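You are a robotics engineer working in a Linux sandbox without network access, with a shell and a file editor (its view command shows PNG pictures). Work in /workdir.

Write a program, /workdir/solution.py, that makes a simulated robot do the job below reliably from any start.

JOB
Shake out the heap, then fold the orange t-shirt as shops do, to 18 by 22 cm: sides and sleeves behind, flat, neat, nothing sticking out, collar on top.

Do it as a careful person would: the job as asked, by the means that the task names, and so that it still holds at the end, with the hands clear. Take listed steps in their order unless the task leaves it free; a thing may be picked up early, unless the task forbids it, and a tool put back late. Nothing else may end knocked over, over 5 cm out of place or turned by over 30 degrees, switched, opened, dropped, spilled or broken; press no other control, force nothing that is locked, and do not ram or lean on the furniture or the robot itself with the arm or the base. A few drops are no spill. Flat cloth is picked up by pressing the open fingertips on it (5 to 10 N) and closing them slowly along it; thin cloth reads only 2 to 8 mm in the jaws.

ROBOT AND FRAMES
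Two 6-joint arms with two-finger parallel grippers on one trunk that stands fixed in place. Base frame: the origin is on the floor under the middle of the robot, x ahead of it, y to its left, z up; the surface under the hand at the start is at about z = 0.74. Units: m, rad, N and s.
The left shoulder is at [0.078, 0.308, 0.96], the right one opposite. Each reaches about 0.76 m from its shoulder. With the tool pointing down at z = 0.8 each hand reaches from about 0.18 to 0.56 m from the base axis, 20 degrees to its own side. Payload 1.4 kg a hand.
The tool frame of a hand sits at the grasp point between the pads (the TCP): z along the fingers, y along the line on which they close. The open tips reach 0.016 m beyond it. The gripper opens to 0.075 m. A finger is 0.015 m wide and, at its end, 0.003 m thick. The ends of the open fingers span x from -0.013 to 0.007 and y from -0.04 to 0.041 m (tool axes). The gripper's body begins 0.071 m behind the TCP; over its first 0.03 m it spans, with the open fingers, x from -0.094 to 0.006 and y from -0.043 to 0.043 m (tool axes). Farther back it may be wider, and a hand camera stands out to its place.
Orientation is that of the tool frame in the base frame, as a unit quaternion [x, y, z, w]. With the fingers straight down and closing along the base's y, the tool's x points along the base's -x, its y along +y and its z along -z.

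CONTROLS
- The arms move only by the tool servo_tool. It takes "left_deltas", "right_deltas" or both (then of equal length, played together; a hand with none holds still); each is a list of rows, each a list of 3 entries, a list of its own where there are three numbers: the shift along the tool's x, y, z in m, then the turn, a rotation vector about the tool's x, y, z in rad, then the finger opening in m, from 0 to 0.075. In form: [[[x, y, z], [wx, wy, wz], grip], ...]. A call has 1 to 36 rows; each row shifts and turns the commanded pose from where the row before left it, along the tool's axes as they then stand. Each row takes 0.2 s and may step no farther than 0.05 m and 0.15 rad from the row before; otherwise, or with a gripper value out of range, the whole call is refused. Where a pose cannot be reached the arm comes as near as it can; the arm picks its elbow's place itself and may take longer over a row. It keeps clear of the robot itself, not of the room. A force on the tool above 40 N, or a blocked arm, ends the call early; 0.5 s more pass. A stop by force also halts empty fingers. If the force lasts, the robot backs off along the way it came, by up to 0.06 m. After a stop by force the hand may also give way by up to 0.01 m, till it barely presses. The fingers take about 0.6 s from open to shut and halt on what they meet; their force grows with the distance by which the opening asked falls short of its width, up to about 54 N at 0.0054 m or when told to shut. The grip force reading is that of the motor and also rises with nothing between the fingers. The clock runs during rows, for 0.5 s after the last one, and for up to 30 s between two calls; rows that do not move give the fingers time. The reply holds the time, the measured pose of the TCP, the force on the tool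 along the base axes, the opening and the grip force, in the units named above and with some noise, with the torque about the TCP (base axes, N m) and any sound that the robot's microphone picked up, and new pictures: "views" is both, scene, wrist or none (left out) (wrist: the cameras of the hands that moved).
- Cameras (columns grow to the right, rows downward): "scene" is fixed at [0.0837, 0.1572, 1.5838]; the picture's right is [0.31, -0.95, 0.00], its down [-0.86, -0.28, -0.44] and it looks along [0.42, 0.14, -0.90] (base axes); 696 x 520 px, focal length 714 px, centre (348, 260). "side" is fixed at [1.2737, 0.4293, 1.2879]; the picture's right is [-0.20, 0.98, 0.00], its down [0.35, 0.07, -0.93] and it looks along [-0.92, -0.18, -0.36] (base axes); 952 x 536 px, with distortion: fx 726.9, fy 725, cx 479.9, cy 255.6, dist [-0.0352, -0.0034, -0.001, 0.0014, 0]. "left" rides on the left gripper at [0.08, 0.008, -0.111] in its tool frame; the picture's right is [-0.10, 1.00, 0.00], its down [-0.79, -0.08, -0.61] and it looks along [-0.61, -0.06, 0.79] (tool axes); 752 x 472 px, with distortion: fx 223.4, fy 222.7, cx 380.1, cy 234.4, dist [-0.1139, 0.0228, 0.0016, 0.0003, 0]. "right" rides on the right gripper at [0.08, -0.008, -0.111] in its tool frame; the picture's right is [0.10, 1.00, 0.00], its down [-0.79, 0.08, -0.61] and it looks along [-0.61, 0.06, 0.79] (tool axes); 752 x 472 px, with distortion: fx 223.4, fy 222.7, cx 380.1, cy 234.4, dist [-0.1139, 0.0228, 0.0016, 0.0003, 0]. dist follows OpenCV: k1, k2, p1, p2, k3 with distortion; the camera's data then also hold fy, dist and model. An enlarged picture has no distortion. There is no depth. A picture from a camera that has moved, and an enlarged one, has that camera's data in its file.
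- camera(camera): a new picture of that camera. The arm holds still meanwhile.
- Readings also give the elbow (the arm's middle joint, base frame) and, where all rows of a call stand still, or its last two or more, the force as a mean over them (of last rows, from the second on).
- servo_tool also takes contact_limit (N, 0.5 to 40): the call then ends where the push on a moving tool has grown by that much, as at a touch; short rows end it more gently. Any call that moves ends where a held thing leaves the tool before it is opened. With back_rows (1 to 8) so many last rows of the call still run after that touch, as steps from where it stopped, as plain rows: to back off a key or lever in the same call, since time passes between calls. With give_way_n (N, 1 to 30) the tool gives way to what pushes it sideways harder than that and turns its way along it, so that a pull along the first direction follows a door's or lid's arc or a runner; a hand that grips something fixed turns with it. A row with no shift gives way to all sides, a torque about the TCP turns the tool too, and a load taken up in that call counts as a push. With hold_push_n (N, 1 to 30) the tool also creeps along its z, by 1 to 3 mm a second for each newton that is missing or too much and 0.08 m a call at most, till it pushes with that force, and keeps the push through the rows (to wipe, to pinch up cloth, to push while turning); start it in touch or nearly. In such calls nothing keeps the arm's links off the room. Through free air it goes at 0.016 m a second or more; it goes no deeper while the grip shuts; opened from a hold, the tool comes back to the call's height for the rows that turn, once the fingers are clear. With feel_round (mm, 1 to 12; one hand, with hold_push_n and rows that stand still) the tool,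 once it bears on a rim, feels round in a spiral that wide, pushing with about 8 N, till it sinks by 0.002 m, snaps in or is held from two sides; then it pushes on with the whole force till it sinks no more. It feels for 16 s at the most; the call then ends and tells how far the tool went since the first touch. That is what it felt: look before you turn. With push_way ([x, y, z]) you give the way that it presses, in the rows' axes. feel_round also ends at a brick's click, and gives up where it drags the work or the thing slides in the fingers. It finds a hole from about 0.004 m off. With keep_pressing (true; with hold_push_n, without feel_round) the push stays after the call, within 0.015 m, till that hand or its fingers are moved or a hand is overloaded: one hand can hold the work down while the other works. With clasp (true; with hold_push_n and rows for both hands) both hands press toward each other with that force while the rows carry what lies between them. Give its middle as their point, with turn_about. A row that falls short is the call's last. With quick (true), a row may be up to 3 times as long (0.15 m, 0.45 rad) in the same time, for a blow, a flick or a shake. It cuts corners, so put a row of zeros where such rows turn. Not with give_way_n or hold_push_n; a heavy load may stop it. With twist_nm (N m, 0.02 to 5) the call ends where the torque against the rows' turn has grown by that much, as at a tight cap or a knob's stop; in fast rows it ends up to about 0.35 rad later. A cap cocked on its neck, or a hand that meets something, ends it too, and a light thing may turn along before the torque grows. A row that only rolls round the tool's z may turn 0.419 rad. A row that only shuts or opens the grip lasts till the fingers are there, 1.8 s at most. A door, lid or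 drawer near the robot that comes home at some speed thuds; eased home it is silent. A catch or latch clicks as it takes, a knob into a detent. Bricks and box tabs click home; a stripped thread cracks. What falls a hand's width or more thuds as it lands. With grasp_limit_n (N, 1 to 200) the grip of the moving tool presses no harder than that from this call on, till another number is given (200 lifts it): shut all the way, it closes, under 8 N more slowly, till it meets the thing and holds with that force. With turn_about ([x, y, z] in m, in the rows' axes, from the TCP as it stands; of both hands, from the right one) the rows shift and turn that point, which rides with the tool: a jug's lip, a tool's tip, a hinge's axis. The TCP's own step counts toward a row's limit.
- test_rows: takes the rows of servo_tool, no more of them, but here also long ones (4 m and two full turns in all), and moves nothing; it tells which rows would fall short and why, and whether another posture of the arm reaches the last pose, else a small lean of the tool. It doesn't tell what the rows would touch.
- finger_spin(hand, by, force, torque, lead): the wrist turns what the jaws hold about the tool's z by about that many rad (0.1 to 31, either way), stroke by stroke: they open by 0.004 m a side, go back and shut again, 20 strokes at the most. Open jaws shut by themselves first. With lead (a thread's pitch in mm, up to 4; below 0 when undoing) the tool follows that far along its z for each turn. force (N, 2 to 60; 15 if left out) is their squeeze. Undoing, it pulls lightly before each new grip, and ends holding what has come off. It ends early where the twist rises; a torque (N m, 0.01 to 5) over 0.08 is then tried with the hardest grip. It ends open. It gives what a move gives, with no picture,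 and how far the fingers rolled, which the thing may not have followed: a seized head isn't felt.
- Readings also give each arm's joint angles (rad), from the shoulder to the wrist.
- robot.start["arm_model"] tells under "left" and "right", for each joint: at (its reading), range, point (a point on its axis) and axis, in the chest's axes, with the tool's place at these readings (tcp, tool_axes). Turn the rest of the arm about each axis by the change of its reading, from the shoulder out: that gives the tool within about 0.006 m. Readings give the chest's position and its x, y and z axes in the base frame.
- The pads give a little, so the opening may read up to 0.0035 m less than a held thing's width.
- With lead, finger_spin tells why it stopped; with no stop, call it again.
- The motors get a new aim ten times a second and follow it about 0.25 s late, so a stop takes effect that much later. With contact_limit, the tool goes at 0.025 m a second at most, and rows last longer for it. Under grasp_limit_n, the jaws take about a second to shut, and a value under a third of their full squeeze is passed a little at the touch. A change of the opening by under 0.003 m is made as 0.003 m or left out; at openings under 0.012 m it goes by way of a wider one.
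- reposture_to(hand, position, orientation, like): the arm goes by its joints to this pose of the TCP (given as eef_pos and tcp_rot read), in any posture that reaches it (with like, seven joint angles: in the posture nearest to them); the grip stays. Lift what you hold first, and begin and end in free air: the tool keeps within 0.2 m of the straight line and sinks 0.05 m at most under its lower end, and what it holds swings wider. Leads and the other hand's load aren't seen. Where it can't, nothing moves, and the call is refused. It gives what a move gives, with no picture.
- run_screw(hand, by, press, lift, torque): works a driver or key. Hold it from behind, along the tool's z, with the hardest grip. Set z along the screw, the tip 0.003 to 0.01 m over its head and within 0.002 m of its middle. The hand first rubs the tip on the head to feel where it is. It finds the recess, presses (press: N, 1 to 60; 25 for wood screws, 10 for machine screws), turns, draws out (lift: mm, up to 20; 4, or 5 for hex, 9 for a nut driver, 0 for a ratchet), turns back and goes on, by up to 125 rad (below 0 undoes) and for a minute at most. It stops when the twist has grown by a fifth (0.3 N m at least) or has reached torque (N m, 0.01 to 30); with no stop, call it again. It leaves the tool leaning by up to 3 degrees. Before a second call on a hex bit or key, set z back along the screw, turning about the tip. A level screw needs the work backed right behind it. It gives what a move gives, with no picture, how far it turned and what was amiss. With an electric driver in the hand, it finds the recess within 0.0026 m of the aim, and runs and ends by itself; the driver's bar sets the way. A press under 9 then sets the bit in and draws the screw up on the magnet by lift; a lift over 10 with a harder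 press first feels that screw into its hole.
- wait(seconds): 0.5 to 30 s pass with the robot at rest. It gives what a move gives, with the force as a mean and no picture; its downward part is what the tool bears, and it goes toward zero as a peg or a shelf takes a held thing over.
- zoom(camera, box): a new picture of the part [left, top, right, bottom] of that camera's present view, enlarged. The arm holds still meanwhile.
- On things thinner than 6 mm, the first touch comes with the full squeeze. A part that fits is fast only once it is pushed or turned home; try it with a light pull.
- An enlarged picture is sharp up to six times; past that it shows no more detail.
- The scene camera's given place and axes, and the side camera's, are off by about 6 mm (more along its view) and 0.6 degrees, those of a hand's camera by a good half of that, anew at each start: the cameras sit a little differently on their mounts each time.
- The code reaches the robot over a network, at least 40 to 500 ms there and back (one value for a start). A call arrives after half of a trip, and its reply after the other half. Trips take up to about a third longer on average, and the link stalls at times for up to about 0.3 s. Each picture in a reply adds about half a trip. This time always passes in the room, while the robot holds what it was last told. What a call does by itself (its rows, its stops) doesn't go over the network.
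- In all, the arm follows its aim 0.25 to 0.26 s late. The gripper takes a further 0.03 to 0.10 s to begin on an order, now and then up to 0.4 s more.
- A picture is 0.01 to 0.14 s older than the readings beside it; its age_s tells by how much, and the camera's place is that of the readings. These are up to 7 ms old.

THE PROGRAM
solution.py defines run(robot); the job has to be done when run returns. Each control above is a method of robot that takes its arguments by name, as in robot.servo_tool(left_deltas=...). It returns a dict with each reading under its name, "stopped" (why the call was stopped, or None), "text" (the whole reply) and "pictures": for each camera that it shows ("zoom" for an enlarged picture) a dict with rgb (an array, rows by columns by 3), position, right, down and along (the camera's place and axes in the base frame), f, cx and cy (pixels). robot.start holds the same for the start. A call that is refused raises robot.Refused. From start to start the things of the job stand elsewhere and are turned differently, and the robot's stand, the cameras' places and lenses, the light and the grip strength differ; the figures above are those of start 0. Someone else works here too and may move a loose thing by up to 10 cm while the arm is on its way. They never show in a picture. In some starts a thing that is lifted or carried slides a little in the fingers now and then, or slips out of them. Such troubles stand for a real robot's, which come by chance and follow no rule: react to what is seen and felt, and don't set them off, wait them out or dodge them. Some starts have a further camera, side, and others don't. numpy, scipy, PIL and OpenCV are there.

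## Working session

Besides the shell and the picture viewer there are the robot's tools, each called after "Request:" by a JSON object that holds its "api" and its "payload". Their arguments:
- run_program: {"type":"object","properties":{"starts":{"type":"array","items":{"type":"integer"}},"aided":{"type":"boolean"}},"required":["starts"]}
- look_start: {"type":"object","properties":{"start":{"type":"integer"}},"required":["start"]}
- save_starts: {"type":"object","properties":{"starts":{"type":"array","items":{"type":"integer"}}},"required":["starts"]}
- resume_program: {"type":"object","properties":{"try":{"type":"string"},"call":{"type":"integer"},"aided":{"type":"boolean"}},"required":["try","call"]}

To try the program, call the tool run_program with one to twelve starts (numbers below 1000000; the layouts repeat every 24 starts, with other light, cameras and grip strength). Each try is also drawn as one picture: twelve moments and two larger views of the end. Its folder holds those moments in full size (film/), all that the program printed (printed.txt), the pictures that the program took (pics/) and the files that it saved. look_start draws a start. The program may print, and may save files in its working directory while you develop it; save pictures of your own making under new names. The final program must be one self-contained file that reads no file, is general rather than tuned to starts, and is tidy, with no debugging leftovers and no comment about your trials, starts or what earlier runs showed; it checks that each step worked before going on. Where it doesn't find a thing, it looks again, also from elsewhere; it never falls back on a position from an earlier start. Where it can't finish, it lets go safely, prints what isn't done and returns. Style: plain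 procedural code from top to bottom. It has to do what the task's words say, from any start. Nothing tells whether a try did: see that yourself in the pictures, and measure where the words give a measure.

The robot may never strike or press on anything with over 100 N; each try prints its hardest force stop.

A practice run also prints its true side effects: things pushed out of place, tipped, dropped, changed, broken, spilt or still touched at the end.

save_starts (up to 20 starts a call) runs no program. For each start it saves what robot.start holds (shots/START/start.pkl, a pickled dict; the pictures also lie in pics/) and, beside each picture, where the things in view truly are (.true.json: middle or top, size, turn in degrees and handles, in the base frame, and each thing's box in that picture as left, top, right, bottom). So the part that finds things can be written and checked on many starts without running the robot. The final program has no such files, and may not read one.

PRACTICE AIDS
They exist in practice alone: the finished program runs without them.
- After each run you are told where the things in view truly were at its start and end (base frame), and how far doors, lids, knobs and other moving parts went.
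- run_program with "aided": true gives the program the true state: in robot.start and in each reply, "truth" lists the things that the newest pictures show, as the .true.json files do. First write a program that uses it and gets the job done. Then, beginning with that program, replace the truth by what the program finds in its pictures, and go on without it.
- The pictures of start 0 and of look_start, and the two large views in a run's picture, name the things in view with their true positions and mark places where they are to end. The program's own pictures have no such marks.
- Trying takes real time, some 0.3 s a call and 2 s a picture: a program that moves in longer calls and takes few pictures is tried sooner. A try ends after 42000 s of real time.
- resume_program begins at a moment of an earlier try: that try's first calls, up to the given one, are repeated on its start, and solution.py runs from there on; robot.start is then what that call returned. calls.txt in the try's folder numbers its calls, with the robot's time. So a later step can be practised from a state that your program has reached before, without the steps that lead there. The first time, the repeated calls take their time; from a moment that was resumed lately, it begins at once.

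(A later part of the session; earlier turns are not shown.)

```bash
    P.update(flatten='relay' if n % 3 == 2 else 'stroke', lay=n % 3, half=('one', 'two')[n // 3 % 2], drag=('press', 'pinch')[n // 6 % 2], neck_bite=(0.035, 0.055)[n // 6 % 2],
             bite=(0.025, 0.032)[n % 2], overhang=(0.014, -0.003)[n % 2]); note(P)
    stage('survey'); mask = survey(robot); frame = lay_place()
    for attempt in range(3):
        try:
            stage('heap')
            if attempt == 0 or farthest(mask, np.array([0, -1.0]))[1] > 0.1 or attempt == 2: take_heap(robot, mask); mask = look(robot)
            take_ends(robot, mask); width = to_side_hold(robot)
            stage('lay'); holds = {'right': np.array([-0.135, 0.015]), 'left': np.array([-0.22, 0.32])}
            lay(robot, frame, holds, (0.0, 0.2, 0.2)[P['lay']], width, P['lay'] == 1)
            if P['flatten'] == 'relay':
                hold = placed(frame, holds['left']); R = aim['left'][1]
                carry_over(robot, {'left': (hold, R)}, {'left': mirrored(frame, hold, -0.075)})
            else: let_go(robot, HANDS)
            break
        except Setback as e:
            note('SETBACK', e); stage('setback'); let_go(robot, HANDS); mask = look(robot)
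    else: return
    try: fold_up(robot, frame)
    except Setback as e:
        note('SETBACK', e); stage('setback'); let_go(robot, HANDS); look(robot)
E
cat > mock.py <<'E'
import sys,os,pickle,shutil,numpy as np,cv2,time
from scipy.spatial.transform import Rotation as Rot
sys.path.insert(0,'/workdir/dev'); import lib0
S=pickle.load(open('/workdir/shots/0/start.pkl','rb'))
rng=np.random.default_rng(0)
tex=cv2.GaussianBlur(rng.normal(size=(1500,1800)).astype(np.float32),(0,0),2.5); tex/=tex.std()
GROUND=np.clip(np.array([125,155,140])*(1+0.03*tex[...,None]),0,255).astype(np.uint8)
def gp(p): return np.round((np.array(p)[...,::-1]+[0.6,0.3])*1000).astype(np.int32)
XB,YB,YE=map(float,os.environ.get('BASIN','0.49,0.15,0.8').split(','))
cv2.fillPoly(GROUND,[gp([[XB,YB],[XB+.24,YB],[XB+.24,YB-.31],[XB,YB-.31]])],(240,240,240))
GROUND[:400]=60; GROUND[:,int((YE+0.6)*1000):]=60
half=np.array([[0.15,0],[0.15,0.275],[0.18,0.25],[0.24,0.322],[0.053,0.44],[0.0,0.425]])
OUT=np.vstack([half,half[-2::-1]*[-1,1]])
class Mock:
    class Refused(Exception): pass
    def __init__(s,G):
        s.G=G; s.pose={h:[np.array(S[h+'_eef_pos']),Rot.from_quat(S[h+'_tcp_rot']).as_matrix(),0.075] for h in ('left','right')}; s.t=0; s.rays={}; s.sides=0; s.poses=[]
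        s.frame=None; s.stage('survey'); s.start=s.reply(['left','right','scene'])
    def show(s,poly): s.im=GROUND.copy(); cv2.fillPoly(s.im,[gp(poly)],(220,120,70))
    def stage(s,name):
        s.name=name
        if name=='survey': s.show([[.3,.3],[.45,.28],[.46,.42],[.3,.43]])
        if name=='heap': s.show([[.33,.0],[.4,.2],[.33,.35],[.26,.2]])
        if name=='tail2': s.show([[.33,.24],[.4,.1],[.31,-.2],[.26,.1]])
        if name=='pair': s.show([[.26,.21],[.43,.21],[.43,-.09],[.26,-.09]])
        if name=='side': s.sides+=1
        if name=='toggle': s.show([[.22,.36],[.5,.42],[.43,.1],[.28,.1],[.3,.27]])
        if name=='lay':
            s.frame=s.G['lay_place'](); o=OUT.copy(); o[3:5,1]-=0.05
            if s.G['P'].get('flatten')=='relay': o[o[:,1]>0.2,0]=np.maximum(o[o[:,1]>0.2,0],-0.09); o[7:9]=[[-.09,.41],[-.09,.3]]
            s.show(s.G['placed'](s.frame,o))
        if name=='smooth': s.show(s.G['placed'](s.frame,OUT))
        s.later={'near':np.clip(OUT,[-.09,0],[.09 if s.G['P'].get('flatten')!='relay' else 1,1]),'farsleeve':np.where(OUT[:,1:]>0.2,np.minimum(OUT,[.09,1]),OUT),'farhem':np.minimum(OUT,[.09,1])}.get(name)
        if s.later is not None and s.G['P'].get('flatten')=='relay': s.later=np.maximum(s.later,[-.09,0])
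        if name=='drag': s.later=np.clip(OUT,[-.09,0],[.09,1]); s.frame=s.G['frame_at']((0.34,-0.17),np.pi/2)
    def pic(s,c):
        d=dict(S['pictures'][c]); H,W=d['rgb'].shape[:2]; A=np.array([d[k] for k in ('right','down','along')]).T; C=np.array(d['position'])
        if c!='scene':
            R0=Rot.from_quat(S[c+'_tcp_rot']).as_matrix(); T=s.pose[c][1]@R0.T; A=T@A; C=s.pose[c][0]+T@(C-S[c+'_eef_pos'])
        if c not in s.rays:
            uv=np.stack(np.meshgrid(np.arange(W),np.arange(H)),-1).reshape(-1,1,2)+0.5
            K=np.array([[d['f'],0,d['cx']],[0,d.get('fy',d['f']),d['cy']],[0,0,1]])
            xy=cv2.undistortPointsIter(uv,K,np.array(d.get('dist',np.zeros(5)),float),None,None,(1,30,0)).reshape(H,W,2); s.rays[c]=np.dstack([xy,np.ones((H,W))])
        v=s.rays[c]@A.T; k=(0.74-C[2])/np.minimum(v[...,2],-1e-3); g=C[:2]+v[...,:2]*k[...,None]
        d['rgb']=cv2.remap(s.im,((g[...,::-1]+[0.6,0.3])*1000).astype(np.float32),None,cv2.INTER_LINEAR)
        d['position']=C; d['right'],d['down'],d['along']=A.T; return d
    def reply(s,cams):
        if 'scene' in cams and getattr(s,'later',None) is not None: s.show(s.G['placed'](s.frame,s.later))
        r={'t':round(s.t,1),'stopped':None,'text':'','pictures':{c:s.pic(c) for c in cams}}
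        for h,(p,R,g) in s.pose.items():
            r.update({h+'_eef_pos':list(p),h+'_tcp_rot':Rot.from_matrix(R).as_quat(),h+'_width':max(g,0.004),h+'_finger_force':50.,h+'_ft_force':[0,0,0]})
        l,rr=np.array(r['left_eef_pos']),np.array(r['right_eef_pos']); d=l-rr; L=np.linalg.norm(d); taut={'side':0.31,'pair':0.47,'relay':0.39}.get(s.name,9)
        if L>taut and l[2]>1: r['left_eef_pos']=l-d/L*min(L-taut,0.02)
        c=np.zeros((5,3))
        if s.name=='pair': c[:4]=[[.26,.21,.74],[.26,-.09,.74],rr,l]
        if s.name=='side': c[[3,0] if s.sides==1 else [2,1]]=l,rr
        if s.name=='toggle': c[[2,1]]=[.22,.36,.74],[.28,.1,.74]
        r['truth']=[dict(name='shirt',own_corners=c[:4].tolist(),neck=c[4].tolist(),lies_open=0.9,top_z=0.75)]
        return r
    def servo_tool(s,views='none',quick=False,**kw):
        hands=[h for h in s.pose if h+'_deltas' in kw]; assert len({len(kw[h+'_deltas']) for h in hands})==1
        rows=kw[hands[0]+'_deltas']; assert 1<=len(rows)<=36
        for k in range(len(rows)):
            for h in hands:
                d,w,g=kw[h+'_deltas'][k]
                assert np.linalg.norm(d)<=0.05*(1+2*quick) and np.linalg.norm(w)<=0.15*(1+2*quick) and 0<=g<=0.075,(d,w,g)
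                p,R,_=s.pose[h]; s.pose[h]=[p+R@d,R@Rot.from_rotvec(w).as_matrix(),g]
                m,q=lib0.ik(h,*s.pose[h][:2]); hull=s.pose[h][0]+s.G['HULL']@s.pose[h][1].T
                if m<0: print('UNREACHABLE',s.name,round(s.t,1),h,s.pose[h][0],round(m,2),q)
                if np.all(hull<[0.15,0.45,0.87],1).any() or hull[:,2].min()<0.745: print('HULL',s.name,round(s.t,1),h,s.pose[h][0],hull[:,2].min())
            H=[s.pose[h][0]+np.vstack([s.G['HULL'],[0,0,0]])@s.pose[h][1].T for h in s.pose]; gap=np.linalg.norm(H[0][:,None]-H[1],axis=2).min()
            if gap<0.045: print('CLOSE',s.name,round(s.t,1),round(gap,3))
        s.poses.append((s.name,{h:list(p) for h,p in s.pose.items()}))
        s.t+=0.2*len(rows)+0.7
        return s.reply({'none':[],'wrist':hands,'both':hands+['scene'],'scene':['scene']}[views])
    def camera(s,camera): return {'pictures':{camera:s.pic(camera)}}
    def wait(s,seconds): s.t+=seconds; return s.reply([])
if __name__=='__main__':
  for n in sys.argv[1:]:
    d=f'/tmp/000_start{n}'; shutil.rmtree(d,ignore_errors=True); os.makedirs(d); os.chdir(d)
    G={}; exec(compile(open('/workdir/solution.py').read(),'/workdir/solution.py','exec'),G); m=Mock(G); G['DEV']['mock']=m; G['run'](m); print(n,'time',m.t); os.system('grep SETBACK log.txt')
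    pickle.dump(m.poses,open('poses.pkl','wb'))
E
cat core.py hands.py exp6.py devlog.py > ../solution.py; python mock.py 0 2>&1 | tail -30; cut -c1-200 /tmp/000_start0/log.txt | grep -v 'stretch\|holds'
```

```text
CLOSE pair 57.3 0.035
CLOSE pair 57.3 0.044
CLOSE toggle 77.3 0.044
CLOSE toggle 77.3 0.019
CLOSE toggle 77.3 0.019
CLOSE toggle 77.3 0.019
CLOSE toggle 80.0 0.021
CLOSE toggle 80.0 0.022
CLOSE toggle 80.0 0.023
CLOSE toggle 80.0 0.024
CLOSE toggle 81.5 0.024
CLOSE side 82.4 0.024
CLOSE side 82.4 0.024
CLOSE side 82.4 0.024
CLOSE side 82.4 0.034
CLOSE side 82.4 0.044
0 time 160.9000000000001
[0 t0] {'flatten': 'stroke', 'lay': 0, 'half': 'one', 'drag': 'press', 'neck_bite': 0.035, 'bite': 0.025, 'overhang': 0.014}
[2 t5.0] survey [643, 567, 578, 548, 522, 579, 617] {'left': array([-0.31 , -0.111], dtype=float32), 'right': array([-0.311, -0.111], dtype=float32), 'scene': array([-0.311, -0.111], dtype=float32)}
[2 t5.0] place [0.379 0.246] 96.0 [-0.082 -0.091 -0.139 -0.21  -0.283 -0.179 -0.086 -0.093 -0.003 -0.009 -0.003  0.005 -0.   ]
[4 t8.4] heap [0.378 0.357] 0.004
[9 t21.1] heap look [106, 102, 0] open 0.9 area 0.025 top 0.75 [0. 0. 0. 0. 0. 0. 0. 0. 0. 0. 0. 0. 0. 0. 0.]
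[10 t25.2]   pinch right [0.33  0.004] moved [-0.4  4. ] agreed 100.0 shift [-0.018  0.014  0.035]
[12 t27.6]   closed right bite 0.036 -0.004 head 0 tilt 0.04 off 0 lag [0. 0. 0.] 0 w 0.004 50.0
[16 t40.4] tail2 look [93, 0] open 0.9 area 0.0314 top 0.75 [0. 0. 0. 0. 0. 0. 0. 0. 0. 0. 0. 0. 0. 0. 0.]
[17 t43.7]   pinch left [0.331 0.236] moved [-1.2 -1.2] agreed 110.0 shift [-0.023  0.005  0.003]
[19 t45.9]   closed left bite 0.036 -0.004 head -2 tilt 0.04 off 0 lag [ 0. -0.  0.] 0 w 0.004 50.0
[24 t56.0] pair 3 2 0.47 [ 0.26   0.21   0.74   0.26  -0.09   0.74   0.43  -0.175  0.86   0.43   0.295  0.86   0.     0.     0.   ]
[26 t60.2]   pinch right [0.262 0.204] moved [0. 2.] agreed 71.0 shift [-0.018  0.014 -0.026]
[28 t62.6]   closed right bite 0.032 -0.004 head 53 tilt 0.28 off 7 lag [ 0. -0.  0.] 0 w 0.004 50.0
[35 t71.7] side 3 0 0.3223
[36 t76.0] toggle [0.   0.   0.   0.28 0.1  0.74 0.22 0.36 0.74 0.   0.   0.   0.   0.   0.  ]
[38 t80.0]   pinch left [0.228 0.356] moved [-4.4  2.8] agreed 105.0 shift [-0.003  0.03  -0.049]
[38 t80.0]   pinch right [0.284 0.104] moved [ 0. -2.] agreed 65.0 shift [0.025 0.033 0.028]
[40 t82.4]   closed left bite 0.032 -0.004 head -101 tilt 0.04 off 7 lag [ 0. -0.  0.] 0 w 0.004 50.0
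[40 t82.4]   closed right bite 0.032 -0.004 head -228 tilt 0.04 off 0 lag [0. 0. 0.] 0 w 0.004 50.0
[46 t91.4] side 2 1 0.3128
[46 t91.4] place [0.379 0.246] 96.0 [-0.082 -0.091 -0.139 -0.21  -0.283 -0.179 -0.086 -0.093 -0.003 -0.009 -0.003  0.005 -0.   ]
[50 t101.6] lay look [115, 90, 0] open 0.9 area 0.1295 top 0.75 [0. 0. 0. 0. 0. 0. 0. 0. 0. 0. 0. 0. 0. 0. 0.]
[50 t101.6]   fit [0.369 0.233] 96 [-0.136  0.011  0.158  0.013 -0.227  0.331  0.243  0.285 -0.044  0.449  0.006  0.435]
[50 t101.6]   wants [0.028 0.002 0.004 0.    0.01 ]
[52 t106.2]   stroked left [0.409 0.604 0.452 0.639] lag [ 0. -0.  0.] [0, 0, 0]
[53 t109.1] smooth look [109, 0] open 0.9 area 0.1387 top 0.75 [0. 0. 0. 0. 0. 0. 0. 0. 0. 0. 0. 0. 0. 0. 0.]
[53 t109.1]   fit [0.378 0.245] 96 [-0.147  0.002  0.147  0.002 -0.236  0.322  0.236  0.322 -0.054  0.438  0.054  0.438]
[53 t109.1]   wants [0.003 0.002 0.004 0.    0.008]
[53 t109.1]   fit [0.378 0.245] 96 [-0.147  0.002  0.147  0.002 -0.236  0.322  0.236  0.322 -0.054  0.438  0.054  0.438]
[54 t112.0]   pinch left [0.579 0.589] moved [ 1.2 -2. ] agreed 103.0 shift [-0.008 -0.045 -0.024]
[56 t114.4]   closed left bite 0.025 0.014 head 74 tilt 0.6 off 21 lag [ 0. -0.  0.] 0 w 0.004 50.0
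[57 t117.9]   over [('left', array([0.318, 0.568, 0.768]), array([ 0., -0.,  0.]), 0.004)]
[59 t122.1] farsleeve look [86, 0] open 0.9 area 0.1148 top 0.75 [0. 0. 0. 0. 0. 0. 0. 0. 0. 0. 0. 0. 0. 0. 0.]
[59 t122.1]   profile [0.001 0.433] [-0.148 -0.148 -0.148 -0.148 -0.191 -0.234 -0.147  0.144  0.131  0.119  0.105  0.092  0.088  0.071]
[60 t125.4]   pinch left [0.524 0.262] moved [0. 0.] agreed 91.0 shift [-0.017  0.006 -0.021]
[62 t127.8]   closed left bite 0.025 0.014 head -264 tilt 0.04 off 0 lag [ 0. -0. -0.] 0 w 0.004 50.0
[63 t129.7]   over [('left', array([0.44 , 0.268, 0.768]), array([ 0., -0., -0.]), 0.004)]
[65 t134.3] farhem look [90, 0] open 0.9 area 0.1066 top 0.75 [0. 0. 0. 0. 0. 0. 0. 0. 0. 0. 0. 0. 0. 0. 0.]
[65 t134.3]   profile [0.001 0.434] [-0.148 -0.148 -0.148 -0.148 -0.192 -0.234 -0.147  0.09   0.09   0.089  0.09   0.089  0.088  0.07 ]
[66 t137.8]   pinch left [0.11  0.541] moved [0. 0.] agreed 67.0 shift [ 0.121 -0.042 -0.1  ]
[66 t137.8]   pinch right [0.232 0.232] moved [ 0.  -1.6] agreed 36.0 shift [ 0.014 -0.003  0.011]
[68 t140.2]   closed left bite 0.025 0.014 head -264 tilt 0.28 off 0 lag [ 0. -0. -0.] 0 w 0.004 50.0
[68 t140.2]   closed right bite 0.025 0.014 head -264 tilt 0.44 off 0 lag [ 0.  0. -0.] 0 w 0.004 50.0
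[69 t143.3]   over [('left', array([0.37 , 0.568, 0.768]), array([ 0., -0., -0.]), 0.004), ('right', array([0.314, 0.244, 0.765]), array([ 0.,  0., -0.]), 0.004)]
[71 t148.1] near look [90, 100, 0] open 0.9 area 0.0746 top 0.75 [0. 0. 0. 0. 0. 0. 0. 0. 0. 0. 0. 0. 0. 0. 0.]
[71 t148.1]   profile [0.001 0.434] [-0.088 -0.089 -0.089 -0.089 -0.09  -0.088 -0.069  0.09   0.09   0.09   0.091  0.09   0.089  0.071]
[71 t148.1] strip [0.379 0.247] 0.4343
[74 t153.2]   closed left bite 0.035 0.006 head 6 tilt 0.04 off 0 lag [ 0. -0. -0.] 0 w 0.004 50.0
[75 t157.1]   over [('left', array([0.374, 0.294, 0.781]), array([ 0., -0., -0.]), 0.004)]
[77 t160.9] end look [90, 100, 0] open 0.9 area 0.0746 top 0.75 [0. 0. 0. 0. 0. 0. 0. 0. 0. 0. 0. 0. 0. 0. 0.]
[77 t160.9] END [0.182 0.44 ] 0.9312 0.75
```

```bash
cd /workdir/dev; ls -la; wc -l core.py hands.py exp6.py devlog.py mock.py; cat core.py
```

```text
total 376
drwxr-xr-x 2 agent agent  4096 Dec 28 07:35 .
drwxr-xr-x 8 agent agent  4096 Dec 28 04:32 ..
-rw-r--r-- 1 agent agent 17763 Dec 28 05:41 ba1.pkl
-rw-r--r-- 1 agent agent 17763 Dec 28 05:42 ba11.pkl
-rw-r--r-- 1 agent agent 17763 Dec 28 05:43 ba16.pkl
-rw-r--r-- 1 agent agent 17763 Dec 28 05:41 ba2.pkl
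-rw-r--r-- 1 agent agent 17763 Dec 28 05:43 ba20.pkl
-rw-r--r-- 1 agent agent 17763 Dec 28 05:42 ba3.pkl
-rw-r--r-- 1 agent agent 17763 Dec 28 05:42 ba6.pkl
-rw-r--r-- 1 agent agent 17763 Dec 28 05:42 ba7.pkl
-rw-r--r-- 1 agent agent   440 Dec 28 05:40 c1.py
-rw-r--r-- 1 agent agent   472 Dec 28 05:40 c2.py
-rw-r--r-- 1 agent agent  4409 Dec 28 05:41 c3.py
-rw-r--r-- 1 agent agent  2647 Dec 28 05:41 c3_1.txt
-rw-r--r-- 1 agent agent  2656 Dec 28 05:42 c3_11.txt
-rw-r--r-- 1 agent agent  2640 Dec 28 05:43 c3_16.txt
-rw-r--r-- 1 agent agent  2677 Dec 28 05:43 c3_20.txt
-rw-r--r-- 1 agent agent  2653 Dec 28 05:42 c3_3.txt
-rw-r--r-- 1 agent agent  2593 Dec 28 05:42 c3_6.txt
-rw-r--r-- 1 agent agent  2656 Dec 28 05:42 c3_7.txt
-rw-r--r-- 1 agent agent   990 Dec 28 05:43 c4.py
-rw-r--r-- 1 agent agent  1499 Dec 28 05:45 c5.py
-rw-r--r-- 1 agent agent  1071 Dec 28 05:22 calib0.py
-rw-r--r-- 1 agent agent   791 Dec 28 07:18 cl.py
-rw-r--r-- 1 agent agent  1035 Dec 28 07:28 col.py
-rw-r--r-- 1 agent agent 17447 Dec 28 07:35 core.py
-rw-r--r-- 1 agent agent 16436 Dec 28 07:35 core5.py
-rw-r--r-- 1 agent agent  2071 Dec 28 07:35 devlog.py
-rw-r--r-- 1 agent agent  4079 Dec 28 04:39 exp2.py
-rw-r--r-- 1 agent agent  2106 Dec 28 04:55 exp3.py
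-rw-r--r-- 1 agent agent  2411 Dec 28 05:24 exp4.py
-rw-r--r-- 1 agent agent 17454 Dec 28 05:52 exp5.py
-rw-r--r-- 1 agent agent 19212 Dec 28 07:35 exp6.py
-rw-r--r-- 1 agent agent 10326 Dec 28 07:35 hands.py
-rw-r--r-- 1 agent agent  1181 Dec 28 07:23 hi.py
-rw-r--r-- 1 agent agent  1149 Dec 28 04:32 kin.py
-rw-r--r-- 1 agent agent  3604 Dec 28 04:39 lib0.py
-rw-r--r-- 1 agent agent  6197 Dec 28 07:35 mock.py
-rw-r--r-- 1 agent agent   489 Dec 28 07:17 sn.py
-rw-r--r-- 1 agent agent  2275 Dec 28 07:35 snaps.py
-rw-r--r-- 1 agent agent  1685 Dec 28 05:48 t1.py
-rw-r--r-- 1 agent agent  1856 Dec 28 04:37 vis.py
  373 core.py
  192 hands.py
  306 exp6.py
   39 devlog.py
   82 mock.py
  992 total
"""Shakes out a heaped t-shirt and folds it as shops do. Lengths are in m, in the base frame."""
import cv2
import numpy as np
from scipy.spatial.transform import Rotation

HANDS = ("left", "right")
ARM_BASE = {"left": np.array([0.06, 0.3]), "right": np.array([0.06, -0.3])}
TABLE = 0.74
FINGERTIP = 0.016
UP = np.array([0.0, 0.0, 1.0])

CELL = 0.002
GRID_ORIGIN = np.array([0.04, -0.40])
GRID_SHAPE = (400, 660)
GRID = GRID_ORIGIN + CELL * np.stack(np.indices(GRID_SHAPE), -1)

aim = {}      # hand -> the commanded position, orientation and opening
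reading = {}  # the newest readings
droop = {}    # hand -> how far it truly is turned from its reading, in the wrist's axes
shift = {}    # hand -> how far it truly is from its reading, near the table
cast = {}     # camera -> the table's tint in its pictures
table = {}    # the map of the table's speckle, and where the table is free


class Setback(Exception):
    """A step did not work; the shirt has to be looked at and taken up anew."""


def unit(vector):
    return vector / np.linalg.norm(vector)


def direction(angle):
    return np.array([np.cos(angle), np.sin(angle)])


def angle_of(vector):
    return np.arctan2(vector[1], vector[0])


def turn(vector):
    return Rotation.from_rotvec(vector).as_matrix()


def at(xy, z):
    return np.array([xy[0], xy[1], z])


# ---------------------------------------------------------------- arms

def facing(heading, tilt=0.0):
    """Fingers down, closing across the heading, their tips tilted toward it."""
    return Rotation.from_euler("ZY", [heading, np.pi - tilt]).as_matrix()


def wrist_angles(hand, position, orientation):
    """The tool's pitch in the arm's plane, its lean out of that plane, and its roll."""
    x, y, z = orientation.T
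    out = at(unit((position - 0.166 * z - 0.044 * x)[:2] - ARM_BASE[hand]), 0)
    pitch = np.arctan2(z @ out, -z[2])
    back = -out * np.cos(pitch) - UP * np.sin(pitch)
    return np.array([pitch, np.arcsin(z @ np.cross(UP, out)), np.arctan2(-back @ y, back @ x)])


def tool_axes(hand, position, pitch, lean, roll):
    """The orientation that these wrist angles give at this position."""
    span = position[:2] - ARM_BASE[hand]
    aside = 0.166 * np.sin(lean) + 0.044 * np.sin(roll) * np.cos(lean)
    azimuth = angle_of(span) - np.arcsin(np.clip(aside / np.linalg.norm(span), -1, 1))
    return Rotation.from_euler("ZY", [azimuth, np.pi - pitch]).as_matrix() @ \
        Rotation.from_euler("XZ", [-lean, roll]).as_matrix()


def reach_margin(hand, position, pitch, lean, roll):
    """Above zero where the arm reaches the pose; the pitch may be an array."""
    aside = 0.166 * np.sin(lean) + 0.044 * np.sin(roll) * np.cos(lean)
    along = 0.074 + 0.166 * np.cos(lean) - 0.044 * np.sin(roll) * np.sin(lean)
    back = 0.044 * np.cos(roll)
    radius = np.sqrt(max(np.sum((position[:2] - ARM_BASE[hand]) ** 2) - aside ** 2, 0))
    out = radius - along * np.sin(pitch) + back * np.cos(pitch) - 0.02
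    up = position[2] + along * np.cos(pitch) + back * np.sin(pitch) - 0.96
    stretch = np.hypot(out, up)
    upper, fore, d = 0.264, 0.2522, np.clip(stretch, 0.02, 0.516)
    shoulder = np.arctan2(out, up) - np.arccos((upper ** 2 + d ** 2 - fore ** 2) / (2 * upper * d))
    elbow = np.pi + 0.24 - np.arccos((upper ** 2 + fore ** 2 - d ** 2) / (2 * upper * fore))
    wrist = np.pi - pitch - shoulder - elbow
    return np.min([(0.504 - stretch) * 10, 1.49 - abs(wrist), 3.0 - elbow, 2.0 - shoulder, shoulder + 1.45], 0)


def reachable(hand, position, angles):
    """These wrist angles, with the pitch changed as little as the arm needs to get there."""
    pitches = angles[0] + np.array(sorted(np.arange(-95, 96) * 0.02, key=abs))
    margins = reach_margin(hand, position, pitches, *angles[1:])
    return np.array([pitches[np.argmax(np.minimum(margins, 0))], angles[1], np.clip(angles[2], -2.0, 2.0)])


def path_to(hand, start, goal, fractions):
    """Reachable poses along the straight line from one aim to the next."""
    first = wrist_angles(hand, *start[:2])
    last = reachable(hand, goal[0], wrist_angles(hand, *goal[:2]))
    poses = []
    for f in fractions:
        position = start[0] + f * (goal[0] - start[0])
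        angles = reachable(hand, position, first + f * (last - first))
        poses.append((position, tool_axes(hand, position, *angles), start[2] + f * (goal[2] - start[2])))
    return poses


def rows_through(poses):
    """The rows of servo_tool that lead through these poses."""
    return [[(a[1].T @ (b[0] - a[0])).tolist(), Rotation.from_matrix(a[1].T @ b[1]).as_rotvec().tolist(),
             float(np.clip(b[2], 0, 0.075))] for a, b in zip(poses, poses[1:])]


def to(position=None, orientation=None, opening=None):
    """A hand's next aim; what is left out stays."""
    return None if position is None else np.array(position, float), orientation, opening


def take_readings(reply):
    reading.update({key: value for key, value in reply.items() if key != "pictures"})


def measured(hand):
    return np.array(reading[hand + "_eef_pos"]), Rotation.from_quat(reading[hand + "_tcp_rot"]).as_matrix()


def move(robot, *waypoints, step=0.048, views="none", lag=0.04, **options):
    """Moves through waypoints, each {hand: to(...)}, and gives the last reply's pictures."""
    hands = [hand for hand in HANDS if any(hand in waypoint for waypoint in waypoints)]
    poses = {hand: [aim[hand]] for hand in hands}
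    widest_turn = 0.44 if options.get("quick") else 0.147
    for waypoint in waypoints:
        starts = {hand: poses[hand][-1] for hand in hands}
        goals = {hand: [old if new is None else new for old, new in zip(starts[hand], waypoint.get(hand, to()))]
                 for hand in hands}
        count = max(1, *(int(np.linalg.norm(goals[h][0] - starts[h][0]) / step + 0.99) for h in hands))
        for _ in range(8):
            legs = {h: path_to(h, starts[h], goals[h], np.arange(1, count + 1) / count) for h in hands}
            widest = max(np.linalg.norm(row[1]) for h in hands for row in rows_through([starts[h]] + legs[h]))
            if widest < widest_turn:
                break
            count = int(count * min(widest / widest_turn, 4) + 1)
        for hand in hands:
            poses[hand] += legs[hand]
    rows = {hand: rows_through(poses[hand]) for hand in hands}
    total = len(rows[hands[0]])
    for first in range(0, total, 36):
        last = min(first + 36, total)
        reply = robot.servo_tool(views=views if last == total else "none", **options,
                                 **{hand + "_deltas": rows[hand][first:last] for hand in hands})
        take_readings(reply)
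        aim.update({hand: poses[hand][last] for hand in hands})
        astray = max(np.linalg.norm(measured(hand)[0] - aim[hand][0]) for hand in hands)
        if reply["stopped"] or astray > lag:
            aim.update({hand: measured(hand) + aim[hand][2:] for hand in hands})
            raise Setback(reply["stopped"] or "a hand fell short of its aim")
    return reply["pictures"]


# ---------------------------------------------------------------- pictures

def project(view, points):
    """The pixels at which a view shows these points; far outside it for points that it can't show."""
    local = (points - view["position"]).astype(np.float32) @ view["axes"].astype(np.float32)
    depth = np.maximum(local[..., 2], 1e-3)
    x, y = local[..., 0] / depth, local[..., 1] / depth
    r2 = np.minimum(x * x + y * y, 6)
    k1, k2, p1, p2, k3 = map(float, view.get("dist", np.zeros(5)))
    radial = 1 + r2 * (k1 + r2 * (k2 + r2 * k3))
    u = view["cx"] + view["f"] * (x * radial + 2 * p1 * x * y + p2 * (r2 + 2 * x * x))
    v = view["cy"] + view.get("fy", view["f"]) * (y * radial + p1 * (r2 + 2 * y * y) + 2 * p2 * x * y)
    return np.stack([np.where(r2 < 6, u, -1e3), v], -1) - 0.5


def place_view(view, error):
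    """Puts a view's camera where it truly is: turned about its pivot and shifted by the six errors."""
    rotation = turn(error[:3])
    view["error"] = error
    view["axes"] = rotation @ view["read_axes"]
    view["position"] = view["pivot"] + rotation @ (view["read_position"] - view["pivot"]) + error[3:]


def tints_of(image):
    """How magenta and how warm each pixel is, and the logarithm of its brightness."""
    red, green, blue = cv2.split(np.log(image.astype(np.float32) + 3))
    return cv2.merge([red + blue - 2 * green, red - blue]), np.maximum(red, green)


def table_tint(camera, image):
    """The tint that the green table has in this camera."""
    tints, light = tints_of(cv2.blur(image, (4, 4))[::6, ::6])
    tints = tints[light > 3.8]
    if camera not in cast:
        cast[camera] = np.median(tints[tints[:, 0] < np.percentile(tints[:, 0], 25)], 0)
    for _ in range(3):
        alike = tints[np.linalg.norm(tints - cast[camera], axis=1) < 0.12]
        if len(alike) > 800:
            cast[camera] = np.median(alike, 0)
    return cast[camera]


def new_view(camera, picture):
    """A picture with its camera's place as far as it is known so far."""
    view = dict(picture, camera=camera, table_tint=table_tint(camera, picture["rgb"]),
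                read_position=np.array(picture["position"]),
                read_axes=np.array([picture[key] for key in ("right", "down", "along")]).T)
    if camera in HANDS:
        view["pivot"], orientation = measured(camera)
        view["wrist"] = wrist_axes(camera, view["pivot"], orientation)
        view["doubt"] = np.array([0.06] * 3 + [0.005] * 3)
        place_view(view, np.r_[view["wrist"] @ droop[camera], 0, 0, 0])
    else:
        view["pivot"] = view["read_position"]
        view["doubt"] = np.array([0.01] * 3 + [0.007] * 3)
        place_view(view, table.get("scene_error", np.zeros(6)))
    return view


def wrist_axes(hand, position, orientation):
    """The tool's axes without its roll."""
    return orientation @ turn([0, 0, -wrist_angles(hand, position, orientation)[2]])


def from_above(view, height=0.0):
    """The view's picture laid on the grid, for things of this height."""
    coarse = GRID[1::4, 1::4] + CELL / 2
    pixels = project(view, np.dstack([coarse, np.full(coarse.shape[:2], TABLE + height)]))
    pixels = cv2.resize(pixels.astype(np.float32), GRID_SHAPE[::-1])
    return cv2.remap(view["rgb"], pixels, None, cv2.INTER_LINEAR)


def disc(radius):
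    return cv2.getStructuringElement(cv2.MORPH_ELLIPSE, (2 * round(radius / CELL) + 1,) * 2)


def shaped(mask, operation, radius):
    return cv2.morphologyEx(mask.astype(np.uint8), operation, disc(radius)) > 0


def colours(view, height=0.0):
    """Masks, on the grid, of the bare table and of the orange cloth."""
    tints, light = tints_of(cv2.GaussianBlur(from_above(view, height), (0, 0), 0.7))
    magenta, warmth = cv2.split(tints - view["table_tint"])
    bare = (abs(magenta) < 0.15) & (abs(warmth) < 0.3) & (light > 3.3)
    return bare, (warmth > 0.55) & (magenta > 0.05) & (magenta < 0.8) & (light > 3.3)


def speckle(view):
    """The table's fine texture in this view, and how much each cell of it is worth."""
    image = from_above(view)
    bare = shaped(shaped(colours(view)[0], cv2.MORPH_CLOSE, 0.002), cv2.MORPH_ERODE, 0.006).astype(np.float32)
    light = np.log(image.sum(2, dtype=np.float32) + 10)
    ground = cv2.GaussianBlur(light * bare, (0, 0), 3) / (cv2.GaussianBlur(bare, (0, 0), 3) + 1e-6)
    texture = np.clip(cv2.GaussianBlur(light, (0, 0), 0.8) - ground, -0.03, 0.03) * bare
    height = view["position"][2] - TABLE
    pixel = (np.sum((GRID - view["position"][:2]) ** 2, -1) + height ** 2) / height / view["f"]
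    return texture, (bare * (pixel < 0.006) / (1 + (pixel / CELL) ** 4)).astype(np.float32)


def matches(first, second, search):
    """Pairs of points at which two speckle maps show the same spot of the table."""
    half, reach = 14, round(search / CELL)
    cover = [cv2.blur((worth > 0).astype(np.float32), (2 * half + 1,) * 2) for _, worth in (first, second)]
    edge, pairs = half + reach, []
    spots = np.argwhere(((cover[0] > 0.9) & (cover[1] > 0.7))[edge:-edge:14, edge:-edge:14]) * 14 + edge
    for i, j in spots[::len(spots) // 120 + 1]:
        score = cv2.matchTemplate(second[0][i - edge:i + edge + 1, j - edge:j + edge + 1],
                                  first[0][i - half:i + half + 1, j - half:j + half + 1], cv2.TM_CCOEFF_NORMED)
        _, best, _, (b, a) = cv2.minMaxLoc(score)
        if best > 0.28 + 3 * search and 0 < a < 2 * reach and 0 < b < 2 * reach:
            before, after = score[[a - 1, a], [b, b - 1]], score[[a + 1, a], [b, b + 1]]
            peak = (after - before) / (2 * (2 * best - before - after) + 1e-9)
            pairs.append([GRID[i, j], GRID[i, j] + CELL * (peak + (a - reach, b - reach))])
    return np.array(pairs).reshape(-1, 2, 2)


def on_table(view, rays):
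    """Where rays of a view meet the table, and how these points move with its six errors."""
    rays = rays @ view["axes"].T
    points = view["position"] + rays * (TABLE - view["position"][2]) / rays[:, 2:]
    arms = points - view["pivot"] - view["error"][3:]
    motion = np.stack([np.cross(axis, arms) for axis in np.eye(3)] + [arms * 0 + axis for axis in np.eye(3)], -1)
    return points[:, :2], motion[:, :2] - (rays[:, :2] / rays[:, 2:])[..., None] * motion[:, 2:]


def rays_to(view, points):
    return (np.c_[points, np.full(len(points), TABLE)] - view["position"]) @ view["axes"]


def align(views, search):
    """Corrects the cameras' places so that the table's speckle agrees with the map, or else among the views."""
    maps = [speckle(view) for view in views]
    if "texture" in table:
        known = (table["texture"] / (table["worth"] + 1e-6), table["worth"])
        links = [(a, None, matches(maps[a], known, search)) for a in range(len(views))]
    else:
        links = [(a, b, matches(maps[a], maps[b], search)) for a in range(len(views)) for b in range(a)]
    links = [(a, b, rays_to(views[a], pairs[:, 0]), pairs[:, 1] if b is None else rays_to(views[b], pairs[:, 1]))
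             for a, b, pairs in links if len(pairs) > 4]
    prior = np.concatenate([view["doubt"] for view in views]) ** -2.0
    for tolerance in np.geomspace(search / 2, 0.001, 8):
        normal, gradient = np.diag(prior), prior * np.concatenate([view["error"] for view in views])
        agreed = np.zeros(len(views))
        for a, b, rays, other in links:
            slope = np.zeros((len(rays), 2, len(views), 6))
            points, slope[:, :, a] = on_table(views[a], rays)
            if b is not None:
                other, motion = on_table(views[b], other)
                slope[:, :, b] = -motion
            gaps = points - other
            trust = 1 / (1 + np.sum(gaps ** 2, 1) / tolerance ** 2)
            agreed[[a, a if b is None else b]] += np.sum(trust > 0.3)
            slope = slope.reshape(gaps.size, -1)
            weighted = slope.T * np.repeat(trust, 2) / 0.002 ** 2
            normal, gradient = normal + weighted @ slope, gradient + weighted @ gaps.ravel()
        for view, change in zip(views, np.linalg.solve(normal, gradient).reshape(-1, 6)):
            place_view(view, view["error"] - change)
    for view, count in zip(views, agreed):
        view["agreed"] = count


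def remember(view):
    """Adds an aligned view to the map of the table and to what is known of its camera."""
    texture, worth = speckle(view)
    table["texture"] = table.get("texture", 0) + texture * worth
    table["worth"] = table.get("worth", 0) + worth
    if view["camera"] in HANDS:
        droop[view["camera"]] = view["wrist"].T @ view["error"][:3]
    else:
        table["scene_error"] = view["error"]


def views_of(pictures):
    """The pictures of a reply, each with its camera's true place."""
    views = []
    for camera, picture in pictures.items():
        view = new_view(camera, picture)
        if camera in HANDS:
            guess = view["error"]
            align([view], 0.02)
            if view["agreed"] >= 8:
                remember(view)
            else:
                place_view(view, guess)
        views.append(view)
    return views


def shirt_mask(views, height=0.002):
    """The shirt's outline from above: what some view shows orange and none shows bare, its print filled in."""
    seen = [colours(view, height) for view in views]
    bare = np.any([shaped(masks[0], cv2.MORPH_OPEN, 0.002) for masks in seen], 0)
    cloth = np.any([masks[1] for masks in seen], 0) & ~bare & table["top"]
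    outlines = cv2.findContours(shaped(cloth, cv2.MORPH_OPEN, 0.002).astype(np.uint8), cv2.RETR_EXTERNAL,
                                cv2.CHAIN_APPROX_SIMPLE)[0]
    mask = np.zeros(GRID_SHAPE, np.uint8)
    if outlines:
        cv2.drawContours(mask, [max(outlines, key=cv2.contourArea)], 0, 1, -1)
    return (mask > 0) & ~bare


def chart_table(views):
    """Aligns the first views with each other and notes where the table is, and where it is free."""
    for search in (0.05, 0.014, 0.008):
        align(views, search)
    for view in views:
        remember(view)
    bare = shaped(np.any([colours(view)[0] for view in views], 0), cv2.MORPH_OPEN, 0.01)
    hull = cv2.convexHull(cv2.findNonZero((table["worth"] > 0.05).astype(np.uint8)))
    table["top"] = shaped(cv2.fillConvexPoly(np.zeros(GRID_SHAPE, np.uint8), hull, 1), cv2.MORPH_DILATE, 0.02)
    cloth = shaped(shirt_mask(views), cv2.MORPH_DILATE, 0.02)
    table["free"] = shaped(bare | cloth, cv2.MORPH_CLOSE, 0.03)
```

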